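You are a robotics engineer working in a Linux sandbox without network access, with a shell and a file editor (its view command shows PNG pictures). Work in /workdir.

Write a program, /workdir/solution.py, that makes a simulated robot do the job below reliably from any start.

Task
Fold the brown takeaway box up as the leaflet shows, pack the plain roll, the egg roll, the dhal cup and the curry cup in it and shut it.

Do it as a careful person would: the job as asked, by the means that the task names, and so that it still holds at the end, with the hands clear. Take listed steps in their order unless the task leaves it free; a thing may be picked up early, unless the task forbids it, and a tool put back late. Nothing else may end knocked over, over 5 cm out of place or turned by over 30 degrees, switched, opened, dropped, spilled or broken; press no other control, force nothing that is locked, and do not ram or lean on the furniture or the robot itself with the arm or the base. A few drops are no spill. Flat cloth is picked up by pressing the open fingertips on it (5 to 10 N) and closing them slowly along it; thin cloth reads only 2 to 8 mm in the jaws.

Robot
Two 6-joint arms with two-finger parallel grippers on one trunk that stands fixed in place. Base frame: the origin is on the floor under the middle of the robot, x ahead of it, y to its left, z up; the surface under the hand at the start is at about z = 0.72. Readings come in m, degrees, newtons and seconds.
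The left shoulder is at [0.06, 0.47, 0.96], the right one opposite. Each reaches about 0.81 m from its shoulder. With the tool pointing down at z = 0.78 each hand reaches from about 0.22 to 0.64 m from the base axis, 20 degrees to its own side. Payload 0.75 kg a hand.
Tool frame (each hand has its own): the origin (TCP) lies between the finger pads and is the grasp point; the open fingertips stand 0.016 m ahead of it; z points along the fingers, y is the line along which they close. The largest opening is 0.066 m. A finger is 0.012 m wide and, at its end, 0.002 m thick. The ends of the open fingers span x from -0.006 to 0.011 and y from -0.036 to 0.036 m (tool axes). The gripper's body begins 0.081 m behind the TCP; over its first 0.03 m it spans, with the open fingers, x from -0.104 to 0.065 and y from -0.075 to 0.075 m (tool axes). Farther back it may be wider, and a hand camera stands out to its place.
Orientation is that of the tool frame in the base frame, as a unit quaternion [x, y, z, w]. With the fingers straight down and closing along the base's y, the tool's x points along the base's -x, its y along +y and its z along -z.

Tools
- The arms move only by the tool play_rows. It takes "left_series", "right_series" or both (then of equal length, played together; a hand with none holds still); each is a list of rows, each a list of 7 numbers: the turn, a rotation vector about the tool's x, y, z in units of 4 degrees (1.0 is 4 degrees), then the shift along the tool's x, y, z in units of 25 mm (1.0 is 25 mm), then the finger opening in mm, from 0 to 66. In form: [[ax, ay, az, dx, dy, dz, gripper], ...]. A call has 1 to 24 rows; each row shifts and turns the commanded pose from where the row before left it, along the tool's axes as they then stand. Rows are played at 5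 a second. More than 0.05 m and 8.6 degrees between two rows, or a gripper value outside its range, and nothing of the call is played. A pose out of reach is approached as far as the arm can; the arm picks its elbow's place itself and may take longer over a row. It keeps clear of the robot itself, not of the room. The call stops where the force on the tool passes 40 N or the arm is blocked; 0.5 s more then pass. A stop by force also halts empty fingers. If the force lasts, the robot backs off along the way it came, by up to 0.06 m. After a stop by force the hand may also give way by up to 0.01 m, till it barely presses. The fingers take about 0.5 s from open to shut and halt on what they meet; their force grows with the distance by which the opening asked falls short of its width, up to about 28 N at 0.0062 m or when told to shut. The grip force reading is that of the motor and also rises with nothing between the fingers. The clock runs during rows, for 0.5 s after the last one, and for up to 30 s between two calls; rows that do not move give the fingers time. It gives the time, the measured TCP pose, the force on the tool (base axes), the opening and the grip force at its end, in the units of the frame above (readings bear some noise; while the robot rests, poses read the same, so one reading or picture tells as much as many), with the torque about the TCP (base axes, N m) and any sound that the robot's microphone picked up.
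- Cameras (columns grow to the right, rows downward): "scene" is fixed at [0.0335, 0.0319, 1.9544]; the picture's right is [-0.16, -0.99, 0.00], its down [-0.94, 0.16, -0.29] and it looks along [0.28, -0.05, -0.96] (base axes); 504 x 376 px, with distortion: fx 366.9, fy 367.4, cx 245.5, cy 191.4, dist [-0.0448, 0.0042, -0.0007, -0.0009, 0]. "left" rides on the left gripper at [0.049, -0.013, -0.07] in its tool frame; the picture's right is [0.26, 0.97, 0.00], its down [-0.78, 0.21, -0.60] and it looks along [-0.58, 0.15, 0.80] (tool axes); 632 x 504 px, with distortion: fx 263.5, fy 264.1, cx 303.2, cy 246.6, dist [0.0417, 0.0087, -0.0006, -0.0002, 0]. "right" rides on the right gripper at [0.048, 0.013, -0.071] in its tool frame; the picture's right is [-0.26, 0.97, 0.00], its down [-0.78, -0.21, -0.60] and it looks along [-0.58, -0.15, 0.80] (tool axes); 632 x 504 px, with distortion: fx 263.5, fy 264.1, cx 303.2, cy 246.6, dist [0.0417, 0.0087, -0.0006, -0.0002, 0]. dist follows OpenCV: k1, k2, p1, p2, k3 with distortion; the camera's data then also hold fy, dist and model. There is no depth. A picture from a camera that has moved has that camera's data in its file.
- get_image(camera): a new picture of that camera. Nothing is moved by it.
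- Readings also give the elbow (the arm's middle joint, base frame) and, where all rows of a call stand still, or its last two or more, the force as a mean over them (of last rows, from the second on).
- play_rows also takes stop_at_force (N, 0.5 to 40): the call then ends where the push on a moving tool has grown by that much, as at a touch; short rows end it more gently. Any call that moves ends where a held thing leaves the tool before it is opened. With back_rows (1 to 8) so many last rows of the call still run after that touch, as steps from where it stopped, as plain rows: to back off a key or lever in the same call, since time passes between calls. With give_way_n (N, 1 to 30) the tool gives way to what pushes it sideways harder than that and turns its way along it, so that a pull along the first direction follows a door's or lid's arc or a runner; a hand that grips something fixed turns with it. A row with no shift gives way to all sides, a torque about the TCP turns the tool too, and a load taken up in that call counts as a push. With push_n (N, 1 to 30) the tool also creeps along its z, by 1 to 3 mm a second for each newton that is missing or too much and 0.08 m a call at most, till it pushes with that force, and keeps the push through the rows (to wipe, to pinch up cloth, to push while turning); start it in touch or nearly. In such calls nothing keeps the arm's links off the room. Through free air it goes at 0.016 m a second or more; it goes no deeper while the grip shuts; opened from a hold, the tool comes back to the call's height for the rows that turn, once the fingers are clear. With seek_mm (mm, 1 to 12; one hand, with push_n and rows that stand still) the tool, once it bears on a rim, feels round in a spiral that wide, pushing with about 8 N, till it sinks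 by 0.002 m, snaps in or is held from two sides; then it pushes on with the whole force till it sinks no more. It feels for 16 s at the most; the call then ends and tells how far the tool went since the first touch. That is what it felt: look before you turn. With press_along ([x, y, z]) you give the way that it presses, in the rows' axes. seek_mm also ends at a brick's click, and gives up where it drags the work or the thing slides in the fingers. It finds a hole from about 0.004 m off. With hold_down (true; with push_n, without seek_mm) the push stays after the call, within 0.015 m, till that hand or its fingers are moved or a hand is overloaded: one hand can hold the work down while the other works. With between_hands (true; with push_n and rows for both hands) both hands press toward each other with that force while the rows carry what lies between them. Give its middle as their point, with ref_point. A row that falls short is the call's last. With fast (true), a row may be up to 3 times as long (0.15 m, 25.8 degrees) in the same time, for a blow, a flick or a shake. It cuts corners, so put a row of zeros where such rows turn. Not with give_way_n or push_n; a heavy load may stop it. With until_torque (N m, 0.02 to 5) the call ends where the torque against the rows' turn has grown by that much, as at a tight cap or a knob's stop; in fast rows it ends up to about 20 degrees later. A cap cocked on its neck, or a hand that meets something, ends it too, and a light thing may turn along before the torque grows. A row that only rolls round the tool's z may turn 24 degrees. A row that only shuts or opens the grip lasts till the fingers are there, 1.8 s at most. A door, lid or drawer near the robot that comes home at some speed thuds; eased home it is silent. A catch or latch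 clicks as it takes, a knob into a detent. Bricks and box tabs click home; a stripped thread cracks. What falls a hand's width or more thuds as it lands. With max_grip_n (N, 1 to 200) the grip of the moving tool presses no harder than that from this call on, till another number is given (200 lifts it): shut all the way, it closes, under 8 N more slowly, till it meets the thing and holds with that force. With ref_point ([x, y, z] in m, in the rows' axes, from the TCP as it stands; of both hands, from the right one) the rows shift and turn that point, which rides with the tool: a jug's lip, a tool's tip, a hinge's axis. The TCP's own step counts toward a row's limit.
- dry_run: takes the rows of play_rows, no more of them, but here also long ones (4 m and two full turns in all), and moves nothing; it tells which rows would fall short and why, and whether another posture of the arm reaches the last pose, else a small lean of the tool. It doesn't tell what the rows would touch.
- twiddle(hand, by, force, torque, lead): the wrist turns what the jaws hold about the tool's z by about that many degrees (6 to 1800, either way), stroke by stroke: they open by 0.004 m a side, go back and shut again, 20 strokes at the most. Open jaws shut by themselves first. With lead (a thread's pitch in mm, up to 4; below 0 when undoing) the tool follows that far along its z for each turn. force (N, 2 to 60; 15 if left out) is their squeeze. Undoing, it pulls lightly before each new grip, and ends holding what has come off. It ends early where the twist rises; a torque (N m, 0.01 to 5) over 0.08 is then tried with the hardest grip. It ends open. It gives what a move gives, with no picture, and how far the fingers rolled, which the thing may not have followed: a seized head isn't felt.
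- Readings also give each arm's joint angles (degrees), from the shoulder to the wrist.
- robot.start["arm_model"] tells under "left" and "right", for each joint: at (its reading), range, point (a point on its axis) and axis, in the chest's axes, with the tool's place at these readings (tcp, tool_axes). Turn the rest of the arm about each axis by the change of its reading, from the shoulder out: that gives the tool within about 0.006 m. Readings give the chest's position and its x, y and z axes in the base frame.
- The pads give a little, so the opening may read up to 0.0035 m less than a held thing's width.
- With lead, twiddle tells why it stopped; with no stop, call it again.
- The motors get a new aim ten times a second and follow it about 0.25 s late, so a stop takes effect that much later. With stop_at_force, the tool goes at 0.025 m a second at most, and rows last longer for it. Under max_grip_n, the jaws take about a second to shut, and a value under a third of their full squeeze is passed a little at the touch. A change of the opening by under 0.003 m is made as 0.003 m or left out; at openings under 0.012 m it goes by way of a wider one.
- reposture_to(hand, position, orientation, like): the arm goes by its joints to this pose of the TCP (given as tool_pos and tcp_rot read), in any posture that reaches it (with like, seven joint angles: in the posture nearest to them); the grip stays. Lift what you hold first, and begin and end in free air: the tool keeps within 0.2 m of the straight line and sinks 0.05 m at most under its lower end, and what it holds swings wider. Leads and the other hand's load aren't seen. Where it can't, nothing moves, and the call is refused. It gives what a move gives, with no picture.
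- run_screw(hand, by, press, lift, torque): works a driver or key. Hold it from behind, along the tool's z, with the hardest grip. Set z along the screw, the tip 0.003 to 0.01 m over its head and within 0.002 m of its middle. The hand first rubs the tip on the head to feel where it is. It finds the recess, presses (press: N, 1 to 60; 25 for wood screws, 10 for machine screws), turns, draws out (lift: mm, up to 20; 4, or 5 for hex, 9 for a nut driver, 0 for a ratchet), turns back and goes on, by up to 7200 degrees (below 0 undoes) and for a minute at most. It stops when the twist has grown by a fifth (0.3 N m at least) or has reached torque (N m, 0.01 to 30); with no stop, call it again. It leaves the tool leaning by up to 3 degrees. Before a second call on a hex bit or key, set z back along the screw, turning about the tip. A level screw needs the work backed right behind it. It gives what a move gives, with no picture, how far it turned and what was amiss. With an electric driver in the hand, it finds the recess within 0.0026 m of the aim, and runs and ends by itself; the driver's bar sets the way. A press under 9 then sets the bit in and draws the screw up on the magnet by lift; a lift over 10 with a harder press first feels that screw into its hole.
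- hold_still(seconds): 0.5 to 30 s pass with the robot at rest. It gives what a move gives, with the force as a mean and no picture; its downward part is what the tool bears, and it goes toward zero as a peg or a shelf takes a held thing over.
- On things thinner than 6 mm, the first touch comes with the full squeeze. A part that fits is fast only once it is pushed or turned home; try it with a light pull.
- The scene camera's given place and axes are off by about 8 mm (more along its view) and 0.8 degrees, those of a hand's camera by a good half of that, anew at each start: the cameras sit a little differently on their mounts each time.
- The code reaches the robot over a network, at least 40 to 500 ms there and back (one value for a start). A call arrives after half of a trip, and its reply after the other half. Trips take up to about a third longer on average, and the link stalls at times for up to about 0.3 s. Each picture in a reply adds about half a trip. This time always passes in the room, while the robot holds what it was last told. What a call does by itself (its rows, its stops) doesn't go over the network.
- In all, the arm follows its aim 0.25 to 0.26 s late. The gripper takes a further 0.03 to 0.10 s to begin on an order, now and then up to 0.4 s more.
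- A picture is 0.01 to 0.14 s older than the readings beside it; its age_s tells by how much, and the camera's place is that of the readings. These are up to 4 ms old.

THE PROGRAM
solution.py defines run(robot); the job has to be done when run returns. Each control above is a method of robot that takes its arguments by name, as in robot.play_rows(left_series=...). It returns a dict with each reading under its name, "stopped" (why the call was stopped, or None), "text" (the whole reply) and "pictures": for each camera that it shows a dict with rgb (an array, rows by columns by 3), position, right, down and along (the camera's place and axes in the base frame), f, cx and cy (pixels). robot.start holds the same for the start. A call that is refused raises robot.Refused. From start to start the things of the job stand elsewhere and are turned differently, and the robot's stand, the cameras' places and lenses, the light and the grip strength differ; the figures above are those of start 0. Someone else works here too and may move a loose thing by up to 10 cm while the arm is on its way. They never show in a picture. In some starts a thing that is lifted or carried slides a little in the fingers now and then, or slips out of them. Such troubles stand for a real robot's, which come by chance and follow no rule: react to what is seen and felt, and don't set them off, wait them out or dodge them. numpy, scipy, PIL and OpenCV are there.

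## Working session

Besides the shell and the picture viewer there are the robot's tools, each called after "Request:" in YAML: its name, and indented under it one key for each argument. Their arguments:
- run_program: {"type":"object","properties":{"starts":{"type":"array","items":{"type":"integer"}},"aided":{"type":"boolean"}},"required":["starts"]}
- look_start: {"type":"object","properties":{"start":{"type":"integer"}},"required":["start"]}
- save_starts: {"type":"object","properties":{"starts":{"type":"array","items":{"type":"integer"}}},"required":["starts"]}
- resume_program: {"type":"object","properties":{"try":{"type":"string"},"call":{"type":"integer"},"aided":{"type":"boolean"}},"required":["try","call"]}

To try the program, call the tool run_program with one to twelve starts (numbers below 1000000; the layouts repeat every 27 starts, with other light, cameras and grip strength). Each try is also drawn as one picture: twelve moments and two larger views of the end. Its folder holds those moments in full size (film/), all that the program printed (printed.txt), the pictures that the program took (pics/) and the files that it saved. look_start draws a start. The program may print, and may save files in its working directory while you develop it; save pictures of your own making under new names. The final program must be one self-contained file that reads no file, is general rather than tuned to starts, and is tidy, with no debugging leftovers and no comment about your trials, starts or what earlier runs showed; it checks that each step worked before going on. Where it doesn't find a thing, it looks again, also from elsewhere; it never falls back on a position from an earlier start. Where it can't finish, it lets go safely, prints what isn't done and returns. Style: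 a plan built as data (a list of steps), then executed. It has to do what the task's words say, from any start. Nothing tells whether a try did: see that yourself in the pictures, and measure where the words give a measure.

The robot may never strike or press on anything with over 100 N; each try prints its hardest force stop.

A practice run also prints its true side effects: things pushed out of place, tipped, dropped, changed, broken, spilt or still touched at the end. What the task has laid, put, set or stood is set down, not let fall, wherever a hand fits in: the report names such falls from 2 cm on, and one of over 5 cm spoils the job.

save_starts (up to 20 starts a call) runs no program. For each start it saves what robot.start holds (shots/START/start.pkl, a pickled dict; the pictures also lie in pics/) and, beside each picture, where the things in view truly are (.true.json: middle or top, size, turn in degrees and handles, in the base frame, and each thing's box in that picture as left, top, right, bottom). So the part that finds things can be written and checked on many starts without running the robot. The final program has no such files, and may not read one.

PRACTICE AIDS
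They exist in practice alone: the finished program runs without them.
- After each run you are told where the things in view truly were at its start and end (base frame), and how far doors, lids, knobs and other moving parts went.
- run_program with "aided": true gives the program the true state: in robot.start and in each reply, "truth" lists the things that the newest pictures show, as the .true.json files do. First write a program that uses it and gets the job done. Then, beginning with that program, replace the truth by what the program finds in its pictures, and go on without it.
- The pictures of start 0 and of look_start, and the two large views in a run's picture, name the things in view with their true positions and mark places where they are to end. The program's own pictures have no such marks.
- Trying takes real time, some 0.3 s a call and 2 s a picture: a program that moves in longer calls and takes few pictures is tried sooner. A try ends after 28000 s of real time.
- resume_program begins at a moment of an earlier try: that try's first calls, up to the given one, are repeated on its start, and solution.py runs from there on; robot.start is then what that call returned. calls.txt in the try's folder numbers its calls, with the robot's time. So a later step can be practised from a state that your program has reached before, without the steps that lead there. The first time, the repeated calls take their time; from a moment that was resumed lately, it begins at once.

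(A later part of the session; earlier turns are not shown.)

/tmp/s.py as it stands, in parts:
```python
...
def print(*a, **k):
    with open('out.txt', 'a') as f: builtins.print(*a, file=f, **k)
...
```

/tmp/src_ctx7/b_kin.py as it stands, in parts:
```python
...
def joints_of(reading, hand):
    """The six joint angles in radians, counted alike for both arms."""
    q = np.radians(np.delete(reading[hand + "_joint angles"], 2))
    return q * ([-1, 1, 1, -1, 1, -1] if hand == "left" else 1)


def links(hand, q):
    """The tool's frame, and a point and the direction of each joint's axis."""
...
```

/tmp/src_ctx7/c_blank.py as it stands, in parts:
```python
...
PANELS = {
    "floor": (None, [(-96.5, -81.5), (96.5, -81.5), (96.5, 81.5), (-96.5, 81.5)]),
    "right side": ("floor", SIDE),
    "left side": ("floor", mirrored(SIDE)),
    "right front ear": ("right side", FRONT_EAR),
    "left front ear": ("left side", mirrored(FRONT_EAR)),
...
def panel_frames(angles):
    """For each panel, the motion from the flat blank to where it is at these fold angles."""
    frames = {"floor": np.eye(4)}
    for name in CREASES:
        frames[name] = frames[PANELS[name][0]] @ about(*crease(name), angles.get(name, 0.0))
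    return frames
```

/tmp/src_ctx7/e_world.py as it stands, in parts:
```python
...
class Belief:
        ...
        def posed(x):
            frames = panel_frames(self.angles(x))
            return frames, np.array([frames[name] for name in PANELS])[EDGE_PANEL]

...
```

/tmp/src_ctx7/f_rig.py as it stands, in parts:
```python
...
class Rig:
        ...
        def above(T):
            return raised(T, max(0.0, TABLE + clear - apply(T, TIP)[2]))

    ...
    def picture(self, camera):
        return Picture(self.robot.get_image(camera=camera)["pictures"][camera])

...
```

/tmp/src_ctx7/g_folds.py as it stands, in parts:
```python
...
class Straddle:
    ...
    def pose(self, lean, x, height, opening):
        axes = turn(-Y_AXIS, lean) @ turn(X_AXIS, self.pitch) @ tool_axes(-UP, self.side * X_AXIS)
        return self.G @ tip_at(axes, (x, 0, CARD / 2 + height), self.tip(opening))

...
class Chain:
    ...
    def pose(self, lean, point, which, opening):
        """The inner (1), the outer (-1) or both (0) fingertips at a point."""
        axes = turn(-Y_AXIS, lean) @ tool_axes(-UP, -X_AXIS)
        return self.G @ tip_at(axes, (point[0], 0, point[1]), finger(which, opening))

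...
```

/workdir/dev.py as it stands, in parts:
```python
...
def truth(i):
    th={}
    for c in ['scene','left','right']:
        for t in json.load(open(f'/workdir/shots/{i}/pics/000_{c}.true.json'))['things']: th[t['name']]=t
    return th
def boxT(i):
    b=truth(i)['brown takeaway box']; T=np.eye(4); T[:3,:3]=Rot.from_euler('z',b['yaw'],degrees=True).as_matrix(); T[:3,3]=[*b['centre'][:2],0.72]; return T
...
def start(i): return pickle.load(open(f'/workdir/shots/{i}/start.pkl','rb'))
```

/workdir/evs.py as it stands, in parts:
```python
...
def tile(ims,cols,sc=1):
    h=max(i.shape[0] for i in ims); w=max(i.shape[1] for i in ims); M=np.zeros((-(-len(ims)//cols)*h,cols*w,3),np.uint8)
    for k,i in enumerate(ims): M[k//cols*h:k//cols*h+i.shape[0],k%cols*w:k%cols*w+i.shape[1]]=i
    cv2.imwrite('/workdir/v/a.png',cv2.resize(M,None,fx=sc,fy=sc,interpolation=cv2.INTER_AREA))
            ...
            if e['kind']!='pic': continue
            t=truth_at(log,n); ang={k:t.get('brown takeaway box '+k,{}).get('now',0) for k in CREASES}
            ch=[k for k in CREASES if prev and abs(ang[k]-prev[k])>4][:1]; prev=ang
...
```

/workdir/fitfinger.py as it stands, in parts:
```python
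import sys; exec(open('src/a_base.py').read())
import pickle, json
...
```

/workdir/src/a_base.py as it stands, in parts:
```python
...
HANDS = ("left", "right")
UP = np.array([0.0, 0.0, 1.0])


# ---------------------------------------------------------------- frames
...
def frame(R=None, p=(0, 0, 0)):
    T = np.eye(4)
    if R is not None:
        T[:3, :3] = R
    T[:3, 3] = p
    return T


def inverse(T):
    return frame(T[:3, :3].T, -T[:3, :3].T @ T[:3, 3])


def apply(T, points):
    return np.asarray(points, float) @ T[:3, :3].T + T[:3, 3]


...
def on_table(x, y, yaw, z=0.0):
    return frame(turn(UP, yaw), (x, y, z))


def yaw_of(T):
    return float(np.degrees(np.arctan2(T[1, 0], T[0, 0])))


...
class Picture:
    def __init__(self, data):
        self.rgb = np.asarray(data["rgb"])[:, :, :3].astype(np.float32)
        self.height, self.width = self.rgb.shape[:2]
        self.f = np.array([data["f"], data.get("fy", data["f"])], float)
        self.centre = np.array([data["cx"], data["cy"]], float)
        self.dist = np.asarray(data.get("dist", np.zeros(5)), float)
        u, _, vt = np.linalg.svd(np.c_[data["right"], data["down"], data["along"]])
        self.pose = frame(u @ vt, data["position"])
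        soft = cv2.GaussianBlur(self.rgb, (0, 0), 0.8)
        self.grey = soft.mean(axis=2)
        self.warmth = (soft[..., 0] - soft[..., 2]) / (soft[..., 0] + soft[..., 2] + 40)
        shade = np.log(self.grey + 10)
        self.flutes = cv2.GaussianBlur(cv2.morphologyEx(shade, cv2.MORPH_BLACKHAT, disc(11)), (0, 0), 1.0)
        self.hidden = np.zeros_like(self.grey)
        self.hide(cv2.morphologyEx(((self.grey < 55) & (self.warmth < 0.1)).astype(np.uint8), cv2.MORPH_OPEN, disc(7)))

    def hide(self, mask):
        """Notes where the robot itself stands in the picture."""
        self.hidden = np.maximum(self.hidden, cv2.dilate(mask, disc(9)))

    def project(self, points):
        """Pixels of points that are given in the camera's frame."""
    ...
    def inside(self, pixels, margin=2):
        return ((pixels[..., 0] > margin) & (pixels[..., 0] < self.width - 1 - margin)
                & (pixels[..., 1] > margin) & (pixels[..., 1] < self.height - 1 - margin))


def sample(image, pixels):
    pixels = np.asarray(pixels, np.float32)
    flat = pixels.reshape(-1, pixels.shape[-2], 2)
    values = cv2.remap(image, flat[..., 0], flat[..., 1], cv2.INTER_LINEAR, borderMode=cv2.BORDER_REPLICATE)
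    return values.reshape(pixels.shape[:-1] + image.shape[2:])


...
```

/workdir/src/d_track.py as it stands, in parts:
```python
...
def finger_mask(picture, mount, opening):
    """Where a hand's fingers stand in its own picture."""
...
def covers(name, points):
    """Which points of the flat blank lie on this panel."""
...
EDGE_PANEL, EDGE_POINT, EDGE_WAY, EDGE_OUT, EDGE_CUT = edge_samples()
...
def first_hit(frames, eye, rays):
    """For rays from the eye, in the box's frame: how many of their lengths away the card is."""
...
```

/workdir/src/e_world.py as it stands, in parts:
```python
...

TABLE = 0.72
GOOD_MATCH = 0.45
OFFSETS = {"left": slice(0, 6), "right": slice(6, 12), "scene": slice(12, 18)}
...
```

View /workdir/v/a.png

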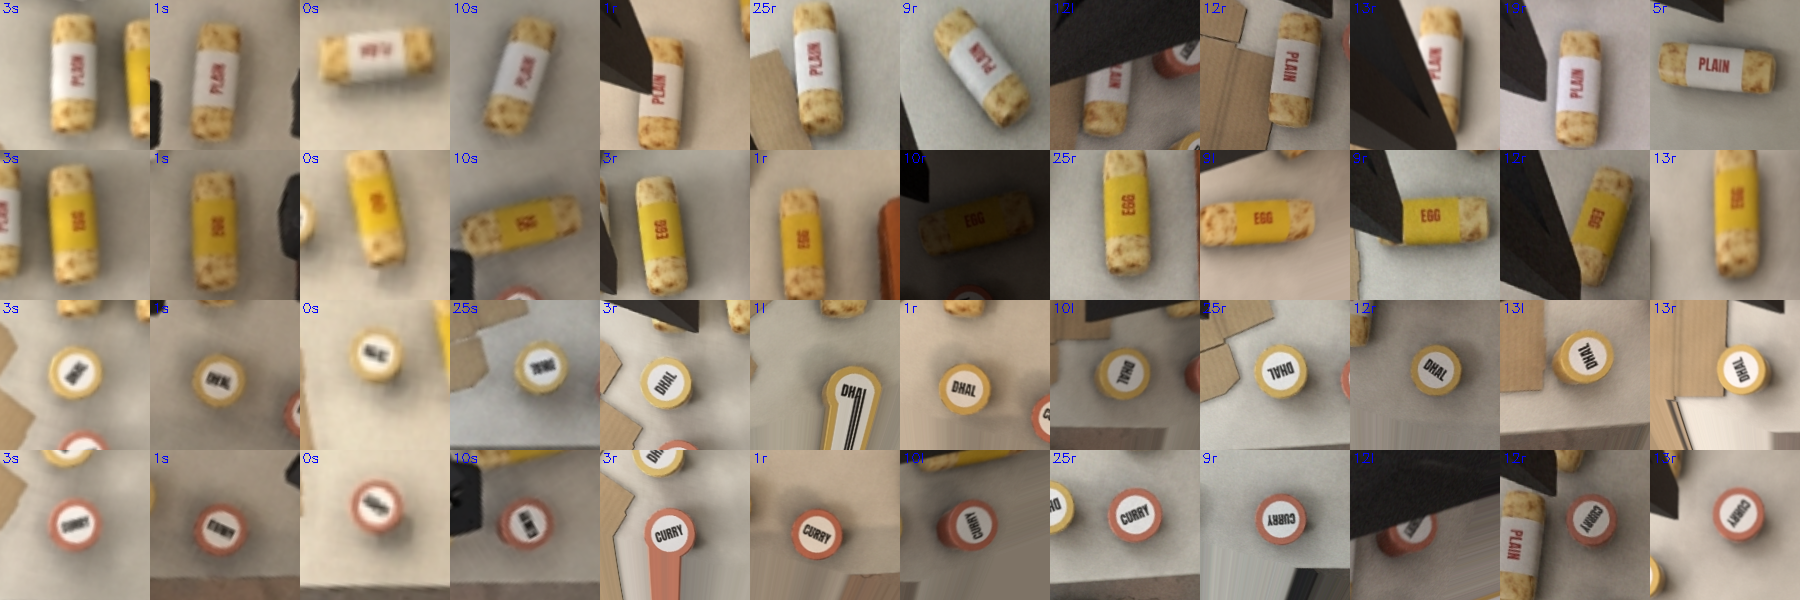

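```bash
cd /workdir && cat > /tmp/col.py <<'E'
import sys; sys.path.insert(0,'/workdir')
from evs import *
out=[];ims=[]
for i in range(27):
    B=boxT(i); row=f'{i:2d}'
    for cam in ('scene','left','right'):
        p=Picture(start(i)['pictures'][cam])
        g=np.stack(np.meshgrid(np.arange(-.08,.08,.01),np.arange(-.17,.3,.01)),-1).reshape(-1,2); g=np.c_[g,g[:,0]*0]
        t=np.stack(np.meshgrid(np.arange(.36,.6,.01),np.arange(-.18,.5,.01)),-1).reshape(-1,2); t=np.c_[t,t[:,0]*0+.72]
        l=apply(inverse(B),t); t=t[(abs(l[:,0])>.16)|(l[:,1]<-.2)|(l[:,1]>.34)]
        for P in (t,apply(B,g)):
            c=apply(inverse(p.pose),P); u=p.project(c); ok=p.inside(u)&(c[:,2]>0)
            if ok.sum()<60: row+=' '*17; continue
            v=sample(p.rgb,u[ok][None])[0]; v=v[v.mean(1)>0.6*np.percentile(v.mean(1),90)]; m=np.median(v,0)
            row+=' %3d %5.2f %5.2f '%(m.mean(),np.log(m[0]/m[2]),np.log(m[0]*m[2]/m[1]**2))
        row+='|'
        if (i,cam) in ((10,'right'),(10,'left'),(3,'left'),(1,'right'),(9,'left'),(12,'left')): ims.append(cv2.rotate(p.rgb[:,:,::-1].astype(np.uint8),cv2.ROTATE_180))
    print(row)
tile(ims,6,.48)
E
python3 /tmp/col.py
```

```text
 0 194  0.23 -0.05  161  0.49 -0.12 | 221  0.13 -0.05  160  0.46 -0.14 |                                  |
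 1 164  0.20 -0.04  131  0.51 -0.11 | 163  0.16 -0.05  131  0.47 -0.13 | 160  0.31 -0.04  139  0.58 -0.12 |
 2 161  0.16 -0.01  159  0.34 -0.05 | 187  0.06 -0.03  167  0.29 -0.09 | 158  0.17 -0.06  153  0.32 -0.09 |
 3 172  0.21 -0.04  188  0.46 -0.10 | 154  0.11 -0.01  154  0.44 -0.13 | 152  0.24 -0.04  159  0.41 -0.09 |
 4 150  0.22 -0.01  141  0.43 -0.09 | 156  0.14 -0.04  116  0.45 -0.13 | 141  0.17 -0.07  130  0.41 -0.13 |
 5 129  0.21 -0.03  116  0.47 -0.08 | 142  0.12 -0.04  113  0.44 -0.09 | 129  0.17 -0.04  115  0.45 -0.09 |
 6 166  0.20 -0.04  162  0.44 -0.13 | 146  0.33 -0.06  150  0.51 -0.12 | 160  0.22 -0.01  153  0.43 -0.11 |
 7 187  0.21 -0.03  199  0.39 -0.09 | 198  0.19  0.01  186  0.46 -0.05 | 218  0.20 -0.03  197  0.40 -0.06 |
 8 161  0.21 -0.06  178  0.51 -0.12 | 215  0.10 -0.01  168  0.49 -0.14 | 162  0.24 -0.08  170  0.54 -0.13 |
 9 170  0.10 -0.04  161  0.32 -0.09 | 154  0.38 -0.02  160  0.50 -0.07 | 155  0.14 -0.02  149  0.35 -0.10 |
10 128  0.22 -0.02  128  0.42 -0.08 |  99  0.32 -0.01  105  0.48 -0.09 |  33  0.34 -0.01   29  0.71 -0.11 |
11 134  0.22 -0.05  157  0.45 -0.09 | 120  0.10 -0.08  132  0.30 -0.15 | 137  0.22 -0.05  141  0.47 -0.10 |
12 147  0.20  0.03  114  0.46 -0.05 | 155  0.11  0.00  117  0.44 -0.06 | 132  0.27  0.03  112  0.48 -0.09 |
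13 151  0.12 -0.02  152  0.39 -0.10 | 153  0.22 -0.00  148  0.49 -0.09 | 175  0.16 -0.02  158  0.45 -0.09 |
14 141  0.26 -0.04  149  0.45 -0.09 | 159  0.13 -0.11  148  0.34 -0.13 | 157  0.21 -0.04  152  0.45 -0.11 |
15 131  0.09  0.05  161  0.31 -0.00 | 192  0.06  0.04  185  0.34 -0.02 | 138  0.12  0.02  159  0.31 -0.04 |
16 122  0.17 -0.04  115  0.42 -0.10 | 123  0.25 -0.03  120  0.49 -0.07 | 134  0.19 -0.05  126  0.44 -0.11 |
17 141  0.08 -0.03  129  0.33 -0.08 | 143  0.13 -0.09  137  0.30 -0.11 | 147  0.05 -0.05  129  0.27 -0.11 |
18 128  0.06 -0.04  115  0.28 -0.08 | 121  0.23 -0.13  111  0.35 -0.09 | 140  0.20 -0.07  120  0.44 -0.10 |
19 153  0.14 -0.02  146  0.38 -0.08 | 150  0.11 -0.05  146  0.34 -0.08 | 163  0.10  0.04  149  0.36 -0.02 |
20 186  0.11  0.00  189  0.33 -0.06 | 223  0.03 -0.01  160  0.35 -0.07 | 180  0.16 -0.08  187  0.32 -0.10 |
21 146  0.05 -0.01  127  0.33 -0.08 | 166  0.02 -0.01  133  0.33 -0.08 | 162  0.06  0.00  144  0.32 -0.07 |
22 185  0.20 -0.02  167  0.43 -0.09 | 182  0.13 -0.03  171  0.37 -0.10 | 147  0.20 -0.04  139  0.40 -0.09 |
23 137  0.19 -0.03  140  0.43 -0.10 | 169  0.13 -0.01  136  0.43 -0.10 | 181  0.17 -0.02  162  0.44 -0.10 |
24 118  0.25 -0.06  119  0.47 -0.12 | 134  0.28 -0.12  143  0.42 -0.13 | 145  0.21 -0.05  194  0.41 -0.13 |
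25 157  0.11 -0.02  139  0.34 -0.09 | 145  0.14 -0.01  129  0.44 -0.10 | 162  0.14 -0.04  147  0.40 -0.11 |
26 142  0.18 -0.03  180  0.33 -0.07 |                  140  0.38 -0.10 | 162  0.12 -0.01  154  0.34 -0.08 |
```

View /workdir/v/a.png

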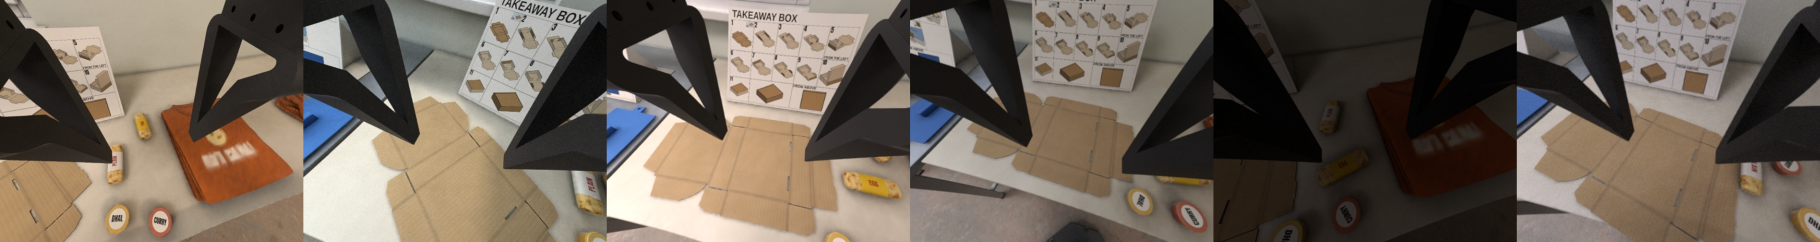

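```bash
cd /workdir && python3 - <<'E'
s=open('src/a_base.py').read()
s=s.replace('''        self.rgb = np.asarray(data["rgb"])[:, :, :3].astype(np.float32)
''','''        self.rgb = np.asarray(data["rgb"])[:, :, :3].astype(np.float32)
        self.rgb *= np.clip(140 / (np.percentile(self.rgb, 80) + 1), 1, 8)
''')
s=s.replace('''        shade = np.log''','''        self.redness = (soft[..., 0] - soft[..., 1]) / (soft[..., 0] + soft[..., 1] + 40)
        shade = np.log''')
open('src/a_base.py','w').write(s)
E
cat > /tmp/col2.py <<'E'
import sys; sys.path.insert(0,'/workdir')
from evs import *
S={}
for i in range(27):
    for cam in ('scene','left','right'):
        p=Picture(start(i)['pictures'][cam]); T=inverse(p.pose); F=np.dstack([p.warmth,p.redness])
        if cam!='scene':
            st=start(i); p.hide(finger_mask(p,inverse(links(cam,joints_of(st,cam))[0])@p.pose,0.066))
        g=np.arange(-.06,.0601,.001); X,Y=np.meshgrid(g,g,indexing='ij'); R=np.hypot(X,Y)
        for t in json.load(open(f'shots/{i}/pics/000_{cam}.true.json'))['things']:
            if 'brown' in t['name']: continue
            n=t['name']; M=on_table(*t['centre'][:2],t['yaw'],0.745)
            def get(dx,dy,X=X,Y=Y):
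                u=p.project(apply(T@M,np.stack([X+dx,Y+dy,X*0],-1))); return u
            u=get(0,0,X*1.3,Y*1.3)
            if not p.inside(u).all() or sample(p.hidden,u).mean()>0.01: continue
            f=sample(F,u); w=f[...,0]; wb=np.median(f[w<np.percentile(w,50)],0)
            if 'roll' in n: parts={n:(abs(Y)<.022)&(abs(X)<.017)&(abs(X)>.008),'crust':(abs(Y)>.031)&(abs(Y)<.052)&(abs(X)<.016)}; want={n:.0 if 'plain' in n else .5,'crust':.25}
            else: parts={n:(R>.02)&(R<.024),'label':R<.016}; want={n:.35,'label':0}
            best=min(((dx,dy) for dx in np.arange(-.022,.023,.002) for dy in np.arange(-.022,.023,.002)),key=lambda d:sum(np.abs(sample(F,get(*d,X[m][None,::7],Y[m][None,::7]))[0,:,0]-wb[0]-want[k]).mean() for k,m in parts.items()))
            f=sample(F,get(*best))-wb
            for k,m in parts.items(): S.setdefault((k,cam=='scene'),[]).append(np.r_[np.median(f[m],0),f[m].std(0)])
for k in sorted(S): v=np.array(S[k]); print(k,len(v),np.median(v,0).round(3),v[:,:2].std(0).round(3))
E
python3 /tmp/col2.py
```

```text
('crust', False) 12 [0.206 0.059 0.04  0.015] [0.014 0.004]
('crust', True) 28 [0.205 0.06  0.03  0.011] [0.01  0.005]
('curry cup', False) 6 [0.222 0.179 0.022 0.016] [0.012 0.008]
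('curry cup', True) 12 [0.15  0.123 0.028 0.021] [0.028 0.019]
('dhal cup', False) 3 [0.23  0.057 0.025 0.005] [0.008 0.003]
('dhal cup', True) 13 [0.165 0.045 0.025 0.006] [0.027 0.007]
('egg roll', False) 12 [0.458 0.07  0.023 0.013] [0.019 0.005]
('egg roll', True) 13 [0.438 0.068 0.023 0.015] [0.026 0.007]
('label', False) 9 [-0.025 -0.008  0.009  0.005] [0.006 0.004]
('label', True) 25 [-0.018 -0.004  0.018  0.009] [0.008 0.006]
('plain roll', True) 15 [-0.01  -0.     0.017  0.011] [0.006 0.004]
```

```bash
cd /workdir && cat > src/e_find.py <<'E'


# ---------------------------------------------------------------- finding things by their colours

# Colours are warmth and redness beyond those of the table.
WHITE, BROWN, CRUST, YELLOW, RED = (-0.01, 0.0), (0.16, 0.04), (0.205, 0.06), (0.45, 0.07), (0.2, 0.16)
FOOD = {"plain roll": WHITE, "egg roll": YELLOW, "dhal cup": CRUST, "curry cup": RED}
ROLL, CUP = np.array([0.042, 0.115, 0.027]), np.array([0.051, 0.051, 0.028])


def grid(xs, ys):
    return np.stack(np.meshgrid(xs, ys, indexing="ij"), axis=-1)


def food_marks(name):
    """Points of a thing, the colours that may show at them, and how much they count. A roll lies along y."""
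    x, y = grid(*[np.arange(-0.068, 0.0681, 0.002)] * 2).reshape(-1, 2).T
    if "cup" in name:
        r, points = np.hypot(x, y), np.c_[x, y, np.full(len(x), CUP[2])]
        return [(points[r < 0.0175], [WHITE], 0.3), (points[(r > 0.0185) & (r < 0.0252)], [FOOD[name]], 0.5),
                (points[(r > 0.028) & (r < 0.035)], [WHITE, BROWN], 0.2)]
    points = np.c_[x, y, ROLL[2] / 2 * (1 + np.sqrt(np.maximum(0, 1 - (x / 0.021) ** 2 - (y / 0.0575) ** 8)))]
    beyond = np.maximum(np.abs(x) - 0.021, np.abs(y) - 0.0575)
    lettered = (np.abs(x) < 0.007) & (np.abs(y) < 0.018)
    return [(points[(beyond < 0) & (np.abs(y) < 0.025) & ~lettered], [FOOD[name]], 0.3),
            (points[(beyond < -0.001) & (np.abs(y) > 0.027)], [CRUST], 0.45),
            (points[(beyond > 0.002) & (beyond < 0.009)], [WHITE], 0.25)]


def box_marks(angles, eye):
    """The same for the box at these fold angles; the eye is given in the box's frame."""
    frames, flat = panel_frames(angles), grid(np.arange(-0.15, 0.15, 0.005), np.arange(-0.2, 0.34, 0.005)).reshape(-1, 2)
    flat = np.c_[flat, np.zeros(len(flat))]
    card = np.vstack([apply(frames[name], flat[covers(name, flat[:, :2])]) for name in PANELS])
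    around = np.vstack([posed(frames, EDGE_PANEL, EDGE_POINT + EDGE_OUT * step) for step in (0.006, 0.012, 0.018)])
    return [(card, [BROWN], 0.5), (around[np.isinf(first_hit(frames, eye, around - eye))], [WHITE], 0.5)]


class TopView:
    """A square of the table in a picture, as seen from above."""

    def __init__(self, picture, eye, centre, reach, step=0.0025, height=0.0):
        self.picture, self.eye, self.step, self.level = picture, eye, step, TABLE + height
        steps = np.arange(-reach, reach + 1e-6, step)
        self.places = grid(centre[0] + steps, centre[1] + steps)
        points = apply(inverse(eye), np.dstack([self.places, np.full(self.places.shape[:2], self.level)]))
        self.pixels = picture.project(points)
        self.shown = picture.inside(self.pixels) & (points[..., 2] > 0.03) & (sample(picture.hidden, self.pixels) < 0.01)
        self.colours = np.dstack([picture.warmth, picture.redness])
        seen = sample(self.colours, self.pixels)[self.shown]
        if len(seen):
            low, high = np.percentile(seen[:, 0], (10, 40))
            self.colours = self.colours - np.median(seen[(seen[:, 0] >= low) & (seen[:, 0] <= high)], axis=0).astype(np.float32)

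    def unlike(self, colours):
        """For each pixel of the picture, how far it is from these colours, from 0 to 1."""
        far = np.min([(((self.colours - colour) * (1, 1.8)) ** 2).sum(axis=2) for colour in colours], axis=0) / 0.15 ** 2
        return np.where(self.picture.hidden > 0, 0.5, np.minimum(far, 1)).astype(np.float32)

    def find(self, marks, yaws, floor=0.0):
        """The frame at which the marks fit best, and their misfit from 0 to 1."""
        maps = [self.unlike(colours) for _, colours, _ in marks]
        flat = [np.where(self.shown, sample(image, self.pixels), 0.5).astype(np.float32) - 0.5 for image in maps]
        middle, eye = np.r_[self.places.mean(axis=(0, 1)), TABLE + floor], self.eye[:3, 3]
        half = int(max(np.linalg.norm(points, axis=1).max() for points, _, _ in marks) / self.step * 1.5)
        best = (np.inf,)
        for yaw in yaws:
            misfit = 0
            for (points, _, weight), image in zip(marks, flat):
                rays = apply(on_table(*middle[:2], yaw, middle[2]), points) - eye
                cells = (eye + rays * (self.level - eye[2]) / rays[:, 2:] - middle)[:, :2] / self.step
                kernel = np.zeros((2 * half + 1, 2 * half + 1), np.float32)
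                np.add.at(kernel, tuple(np.clip(np.round(cells).astype(int) + half, 0, 2 * half).T), weight / len(points))
                misfit = misfit + cv2.filter2D(image, -1, kernel, borderType=cv2.BORDER_CONSTANT)
            best = min(best, (misfit.min(), *self.places.reshape(-1, 2)[misfit.argmin()], yaw))

        def misfit(place):
            T, total = inverse(self.eye) @ on_table(*place, TABLE + floor), 0.0
            for (points, _, weight), image in zip(marks, maps):
                pixels = self.picture.project(apply(T, points))
                total += weight * np.where(self.picture.inside(pixels), sample(image, pixels[None])[0], 0.5).mean()
            return total

        place, moves = np.array(best[1:]), np.diag([1, 1, 1000 * (len(yaws) > 1)])
        for size in np.repeat([0.003, 0.0015, 0.0007, 0.0003], 4):
            place = min(place + size * np.vstack([np.zeros(3), moves, -moves]), key=misfit)
        return on_table(*place, TABLE + floor), misfit(place)


def find_food(picture, eye, name, centre, reach, floor=0.0):
    view = TopView(picture, eye, centre, reach + 0.07, height=0.022)
    return view.find(food_marks(name), range(0, 180, 10) if "roll" in name else [0], floor)


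def near_edge(picture, eye):
    """How far ahead of the robot the table begins."""
    view = TopView(picture, eye, (0.42, 0.2), 0.235)
    shade = np.log(sample(picture.grey, view.pixels) + 10)
    bare = view.shown & (sample(view.colours[..., 0], view.pixels) < 0.08)
    steps = (np.clip((shade[6:] - shade[:-6]) / 0.15, 0, 1) * bare[6:]).sum(axis=1) / (bare[6:].sum(axis=1) + 20)
    steps = steps[:len(steps) // 2]
    return view.places[3 + np.flatnonzero(steps > 0.7 * steps.max())[-1], 0, 0] - 0.005
E
python3 - <<'E'
s=open('/workdir/src/e_world.py').read()
s=s.replace("TABLE = 0.72\n","")
open('/workdir/src/e_world.py','w').write(s)
s=open('/workdir/src/a_base.py').read()
s=s.replace("UP = np.array([0.0, 0.0, 1.0])\n","UP = np.array([0.0, 0.0, 1.0])\nTABLE = 0.72\n")
open('/workdir/src/a_base.py','w').write(s)
E
cat > /tmp/tf.py <<'E'
import sys,time; sys.path.insert(0,'/workdir')
from evs import *
for i in range(27):
    p=Picture(start(i)['pictures']['scene']); t=truth(i); t0=time.time()
    v=TopView(p,p.pose,(0.45,0.2),0.45,0.005)
    B,m=v.find(box_marks({},apply(inverse(on_table(.45,.2,0,.72)),p.pose[:3,3])),range(-180,180,6))
    b=t['brown takeaway box']; d0=B[:2,3]-b['centre'][:2]
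    row='%2d E %.3f box %.2f %3d %3d %4.1f |'%(i,near_edge(p,p.pose),m,*(d0*1000),yaw_of(B)-b['yaw'])
    for n in FOOD:
        T,m=find_food(p,p.pose,n,(0.45,0.05),0.3)
        row+=' %.2f'%m+(' %3d %3d %3d|'%(*((T[:2,3]-t[n]['centre'][:2]-d0)*1000),((yaw_of(T)-t[n]['yaw']+90)%180-90)*('roll' in n)) if n in t else ' ? |')
    print(row,'%.1f'%(time.time()-t0))
E
python3 /tmp/tf.py
```

```text
 0 E 0.263 box 0.17  16   1  0.8 | 0.14   5  -2   0| 0.24   3  -2  -1| 0.30   1  -2   0| 0.50 470 -333   0| 1.1
 1 E 0.235 box 0.29  -8  12 -0.2 | 0.12   2  -4   0| 0.21   4  -2   0| 0.11   1  -5   0| 0.20   2  -6   0| 1.1
 2 E 0.263 box 0.09  15  -6  0.3 | 0.19  -2   9   2| 0.34  -5  25  -2| 0.36   0   9   0| 0.46 115 -91   0| 1.1
 3 E 0.243 box 0.23   4   3 -0.5 | 0.13  -2  -3   0| 0.20  -2  -2  -1| 0.12  -3  -2   0| 0.21  -5  -1   0| 1.2
 4 E 0.253 box 0.21   8   1  0.3 | 0.11   3   4   1| 0.19   6   3   0| 0.11   3   1   0| 0.22   4   0   0| 1.1
 5 E 0.308 box 0.19  18  -7  0.7 | 0.11   0  -4   1| 0.23   3  -2   0| 0.16   0  -3   0| 0.41   2  -3   0| 1.1
 6 E 0.305 box 0.23  14   1 -0.5 | 0.12   0  -2   0| 0.21  -1  -1   0| 0.08  -2   0   0| 0.18  -2   0   0| 1.1
 7 E 0.253 box 0.29 -63   2 -12.2 | 0.19  81  12   1| 0.28  80  12   1| 0.15  76  11   0| 0.25  73   9   0| 1.1
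 8 E 0.235 box 0.19  -7   3  0.2 | 0.27  -1   4  -1| 0.40   0   3  10| 0.15   0   3   0| 0.29   0   2   0| 1.1
 9 E 0.220 box 0.18 -25   5 -0.3 | 0.22   0   2   5| 0.31  -2   3  -4| 0.16   2   1   0| 0.29   3   2   0| 1.2
10 E 0.290 box 0.14   1   3  0.7 | 0.13   0   0   0| 0.22   0  -2   0| 0.39 250 344   0| 0.26  -1  -1   0| 1.1
11 E 0.255 box 0.17  16   3  0.0 | 0.13   0  -8   0| 0.29  -3  -7  -1| 0.12  -4  -9   0| 0.25  -2  -8   0| 1.1
12 E 0.233 box 0.26  -8   4 -0.5 | 0.15   0  -2   1| 0.17  -1  -1   0| 0.08   0  -1   0| 0.19  -1  -1   0| 1.2
13 E 0.333 box 0.15 -11 -11 -0.7 | 0.12  -3   0   0| 0.23  -5   3  -2| 0.39 122 147   0| 0.45  -9 176   0| 1.2
14 E 0.233 box 0.20  -5  -7 -1.0 | 0.13  -2  -2   0| 0.26  -3   0  -5| 0.11  -3  -2   0| 0.29  -2  -4   0| 1.2
15 E 0.235 box 0.17  -7 -14 -0.8 | 0.13   0   0   0| 0.39  31  81  73| 0.09  -1   1   0| 0.44  93 322   0| 1.2
16 E 0.295 box 0.14   6  -6 -1.1 | 0.21   0  11   9| 0.26  -2   8   1| 0.35  -5   3   0| 0.51 460 -133   0| 1.2
17 E 0.305 box 0.21  13   3  0.7 | 0.21   0   0  -2| 0.41 -121  73  73| 0.16   0  -1   0| 0.47 -194 501   0| 1.2
18 E 0.253 box 0.23   9   0 -1.0 | 0.18  -2   2   0| 0.25  -5   5  -2| 0.10  -3   5   0| 0.20  -3   4   0| 1.2
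19 E 0.243 box 0.13   0   2 -0.6 | 0.19  82   6  12| 0.22  -3   2  -1| 0.24  -1   4   0| 0.34   0   2   0| 1.2
20 E 0.248 box 0.13   4  15 -0.6 | 0.13  -1  -2   0| 0.29  -2   0   0| 0.37 -24 108   0| 0.40  -3   0   0| 1.2
21 E 0.248 box 0.17   5   9  0.3 | 0.11  -3   3   0| 0.16  -3   5   0| 0.11   0   1   0| 0.21   0   3   0| 1.1
22 E 0.295 box 0.20   3  -1  0.3 | 0.19   1  10  10| 0.29   1   6   7| 0.32   0  -6   0| 0.50 359 -172   0| 1.1
23 E 0.278 box 0.17 -11   9  0.1 | 0.11  -4  -3   0| 0.18  -5  -2   0| 0.12  -6  -3   0| 0.27  -5  -2   0| 1.2
24 E 0.268 box 0.17 -25   0  0.3 | 0.12   0   1   1| 0.19   0   2   0| 0.27   2   0   0| 0.34   2   0   0| 1.2
25 E 0.300 box 0.23   7 -13  0.3 | 0.14   0  -1   1| 0.28   0   0  -1| 0.12  -1  -1   0| 0.24  -1   0   0| 1.2
26 E 0.238 box 0.23  -8   1 -1.0 | 0.29 181 281  79| 0.29   3  -5   0| 0.12   1  -3   0| 0.46   3 156   0| 1.2
```

```bash
cd /workdir && for r in 054 055 056 057; do echo == $r; grep -E "look|side|>>|held|^#[0-9]+ (13|55|45) " runs/$r*/out.txt | tr -s ' ' | cut -c1-130 | sed 's/look left//; s/\[0\.[0-9 .]*\]//' | head -28; done; echo; grep -E "look|>>" runs/042*/out.txt | cut -d'|' -f2 | cut -c1-150 | head -14; tail -n 12 t14.py t15.py | cut -c1-170
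```

```text
== 054
right lid wing side 1 pitch 20
#220  m 0.83  -1.2 RFE=85(93) LFE=89(94) LLW=3(0) | TRUE FW=90 IW=100 LBE=84 LFE=94? LS=89? RBE=83 RFE=93?
#224 13 ang 16.5 w 47.6 10.6 A [-8.6 3.5 4.4] B [37.7 6.5 14.9] Fxz [12. 20.]
#227  m 0.94  0.2 RFE=85(93) LFE=89(94) LLW=3(0) | TRUE RLW=3 box=422,198,1
#231 55 ang 7.3 w 29.4 0.1 A [-9. 2.6 2.1] B [ 8.8 3.7 25.5] Fxz [ 5. 20.]
#234  m 0.88  1.4 RFE=85(93) LFE=89(94) LLW=3(0) | TRUE RLW=7 box=422,195,2
#238 55 ang 64.2 w 41.2 11.4 A [-7.8 3.2 3.9] B [16.9 5.3 36.8] Fxz [ 6. 27.]
#241  m 0.86  3.9 RFE=85(93) LFE=89(94) LLW=3(0) | TRUE RLW=30 box=424,190,5
 >> #244 stopped in row 16 (left hand): the held thing left the tool; the commanded pose is now the measured one []
 >> #245 stopped in row 1 (left hand): the held thing left the tool; the commanded pose is now the measured one []
 >> #246 stopped in row 1 (left hand): the held thing left the tool; the commanded pose is now the measured one []
#248 held ang 116.5 w 2.1 31.2 A [-8.8 2.6 4. ] B [-7. 2.6 5. ] Fxz [3. 6.]
#251  m 0.97  5.0 RFE=85(93) LFE=89(94) | TRUE RLW=68 box=423,190,6
#255 held ang 160.7 w 12.9 0.2 A [-41.1 5.5 4.1] B [-31.5 5.8 12.7] Fxz [ 2. 31.]
#258  m 0.94  4.9 RFE=85(93) LFE=89(94) | TRUE RLW=95 box=423,190,6
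left lid wing side 1 pitch -10
#261  m 0.87  5.4 RFE=85(93) LFE=89(94) | TRUE box=423,190,6
 >> #265 stopped in row 4 (left hand): the force on the tool passed its limit at 41 N (the readings are from after the stop); the 
 hand.work([(t, x, held) for t in leans], span - 0.013, np.interp(leans, [15, 40], [28, 22]), pull=7); DBG(hand, name, lean)
== 055
left lid wing side 1 pitch -10
#261  m 0.91  5.4 RFE=85(93) LFE=89(94) | TRUE FW=90 IW=100 LBE=83 LFE=94? LS=89? RBE=83? RFE=93? RLW=95 R
#265 13 ang 18.2 w 50.6 12.7 A [-9.4 -4.2 4.2] B [40.1 -4.6 15. ] Fxz [14. 32.]
#268  m 0.95  4.7 RFE=85(93) LFE=89(94) | TRUE LLW=5 box=431,187,5
#272 55 ang 63.7 w 42.1 12.3 A [-5.3 -4.7 5.2] B [19.2 -4.4 39.4] Fxz [13. 26.]
#275  m 0.89  2.8 RFE=85(93) LFE=89(94) | TRUE LLW=31 box=440,185,3
 >> #278 stopped in row 7 (left hand): the force on the tool passed its limit at 41 N (the readings are from after the stop); the 
== 056
left lid wing side 1 pitch 0
#277  m 1.00  2.8 RFE=85(93) LFE=89(94) | TRUE FW=90 IW=100 LBE=83 LFE=94? LLW=31 LS=89 RBE=83? RFE=93? RL
#281 held ang 114.2 w 4.4 3.0 A [-2.2 0.1 4.5] B [1.6 0.1 6.8] Fxz [ 6. 15.]
#284  m 0.92  2.1 RFE=85(93) LFE=89(94) | TRUE LLW=65 box=442,185,2
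#288 held ang 163.4 w 12.0 0.0 A [-38.1 0.1 4.5] B [-29.2 0.1 12.5] Fxz [ 7. 27.]
#291  m 0.91  2.2 RFE=85(93) LFE=89(94) | TRUE LLW=96 box=442,185,2
lid flap side 1 pitch 0
#293  m 1.00  1.7 RFE=85(93) LFE=89(94) | TRUE box=442,185,2
#297 13 ang 15.8 w 47.1 12.9 A [-6.9 -1.7 2.8] B [39.3 -0.4 12.2] Fxz [ 7. 26.]
#300  m 0.81  2.4 RFE=85(93) LFE=89(94) | TRUE LF=2 box=445,175,3
#304 55 ang 58.1 w 41.4 13.4 A [-1.6 -4.9 5.7] B [23.1 -3.4 38.9] Fxz [11. 27.]
#307  m 0.96  3.1 RFE=85(93) LFE=89(94) | TRUE LF=27 box=450,160,3
#311 held ang 42.1 w 36.8 17.8 A [-3.4 -5. 5.2] B [32.3 -4. 14.2] Fxz [ 9. 24.]
#314  m 0.81  2.9 RFE=85(93) LFE=89(94) | TRUE box=451,152,3
#318 held ang 41.0 w 37.0 18.5 A [-3.5 -6.2 4.2] B [32.4 -4.8 12.8] Fxz [10. 25.]
#321  m 0.85  3.6 RFE=85(93) LFE=89(94) | TRUE box=457,145,4
#325 held ang 41.6 w 37.0 17.6 A [-3.1 -5.7 4.8] B [32.7 -4.7 13.8] Fxz [10. 25.]
#328  m 0.79  3.8 RFE=85(93) LFE=89(94) | TRUE box=460,138,4
#332 held ang 42.7 w 36.8 17.5 A [-3. -3.7 3.6] B [32.7 -2.5 12.6] Fxz [10. 26.]
#335  m 0.81  3.9 RFE=85(93) LFE=89(94) | TRUE box=463,130,4
#339 held ang 42.6 w 36.8 18.0 A [-4.4 -5.3 4.1] B [31.3 -4.3 13. ] Fxz [ 9. 24.]
#342  m 0.80  4.1 RFE=85(93) LFE=89(94) | TRUE box=466,122,4
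== 057
lid flap side 1 pitch 0
#309  m 1.00  3.2 RFE=85(93) LFE=89(94) | TRUE FW=90 IW=100 LBE=83? LFE=94? LLW=96 LS=89? LF=27 RBE=83 RFE
#313 45 ang 94.8 w 26.9 0.2 A [-3.1 -3.1 4.3] B [16.8 -2.3 22.4] Fxz [ 9. 21.]
#316  m 0.91  3.2 RFE=85(93) LFE=89(94) | TRUE LF=49 box=452,149,3
#320 held ang 96.1 w 5.7 2.6 A [-1.1 -2.5 4.1] B [ 4.5 -2.5 5.4] Fxz [ 3. 15.]
#323  m 0.86  3.7 RFE=85(93) LFE=89(94) | TRUE LF=55 box=452,148,4
#325  m 0.94  3.7 RFE=85(93) LFE=89(94) | TRUE box=452,148,4
#332 held l aim [ 0. 80. 159.] err [5. 0.7 5.8] [-0.5 -0.5 0.3] F [-2. 0. 3.] w 8.5 33.1 box=453,223,4,t85
#336  m 0.62  3.3 RFE=85(93) LFE=89(94) | TRUE box=452,146,3

 TRUE LBE=66 LFE=71 LS=88 RBE=67 RFE=66 RS=88 box=417,204,-2
 TRUE  box=417,204,-2
 TRUE RFE=86 RS=74 box=422,206,-2
 TRUE  box=422,206,-2
 TRUE  box=422,206,-2
 TRUE LFE=90 LS=78 box=420,207,-2
 TRUE  box=420,207,-2
 TRUE  box=420,207,-2
 TRUE RBE=84 box=432,198,-4
 TRUE  box=432,198,-4
 TRUE  box=432,198,-4
 TRUE LBE=84 LS=84 box=419,193,-2
 TRUE  box=419,193,-2
 TRUE  box=367,296,29,t34
==> t14.py <==
        hand.work([(-2.5,-0.0055,0.060)]*5,0.05,28,pull=4,max_grip_n=8); DBG(hand,name,'closed')
        held=rig.width(h); x=0.0557-held
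        hand.work([(-2.5,x,held)]*3,held-0.007,30,pull=9,max_grip_n=n); DBG(hand,name,'squeezed')
        hand.work([(t,x,held) for t in (-1,1,3,5,7,10,13,16)],held-0.007,29,pull=9); DBG(hand,name,16)
        t=16
        if rig.reading['left_gripper_force']>8:
            held=rig.width(h); leans=np.linspace(16,52,9)
            hand.work([(t,x,held) for t in leans],held-0.004,np.linspace(28,22,9),pull=6,max_grip_n=16); DBG(hand,name,52)
            rig.wait(8)
            hand.work([(t,x,held) for t in (45,38,31,25,20)],held-0.004,24,pull=6); DBG(hand,name,'back'); t=20
        hand.work([(t,x,OPEN)]*3,pull=4); hand.leave(t,x,OPEN,0.08); LOOK(rig)
        if rig.belief.angles()[name]>10: break

==> t15.py <==
def test(rig):
    roll_over(rig)
```

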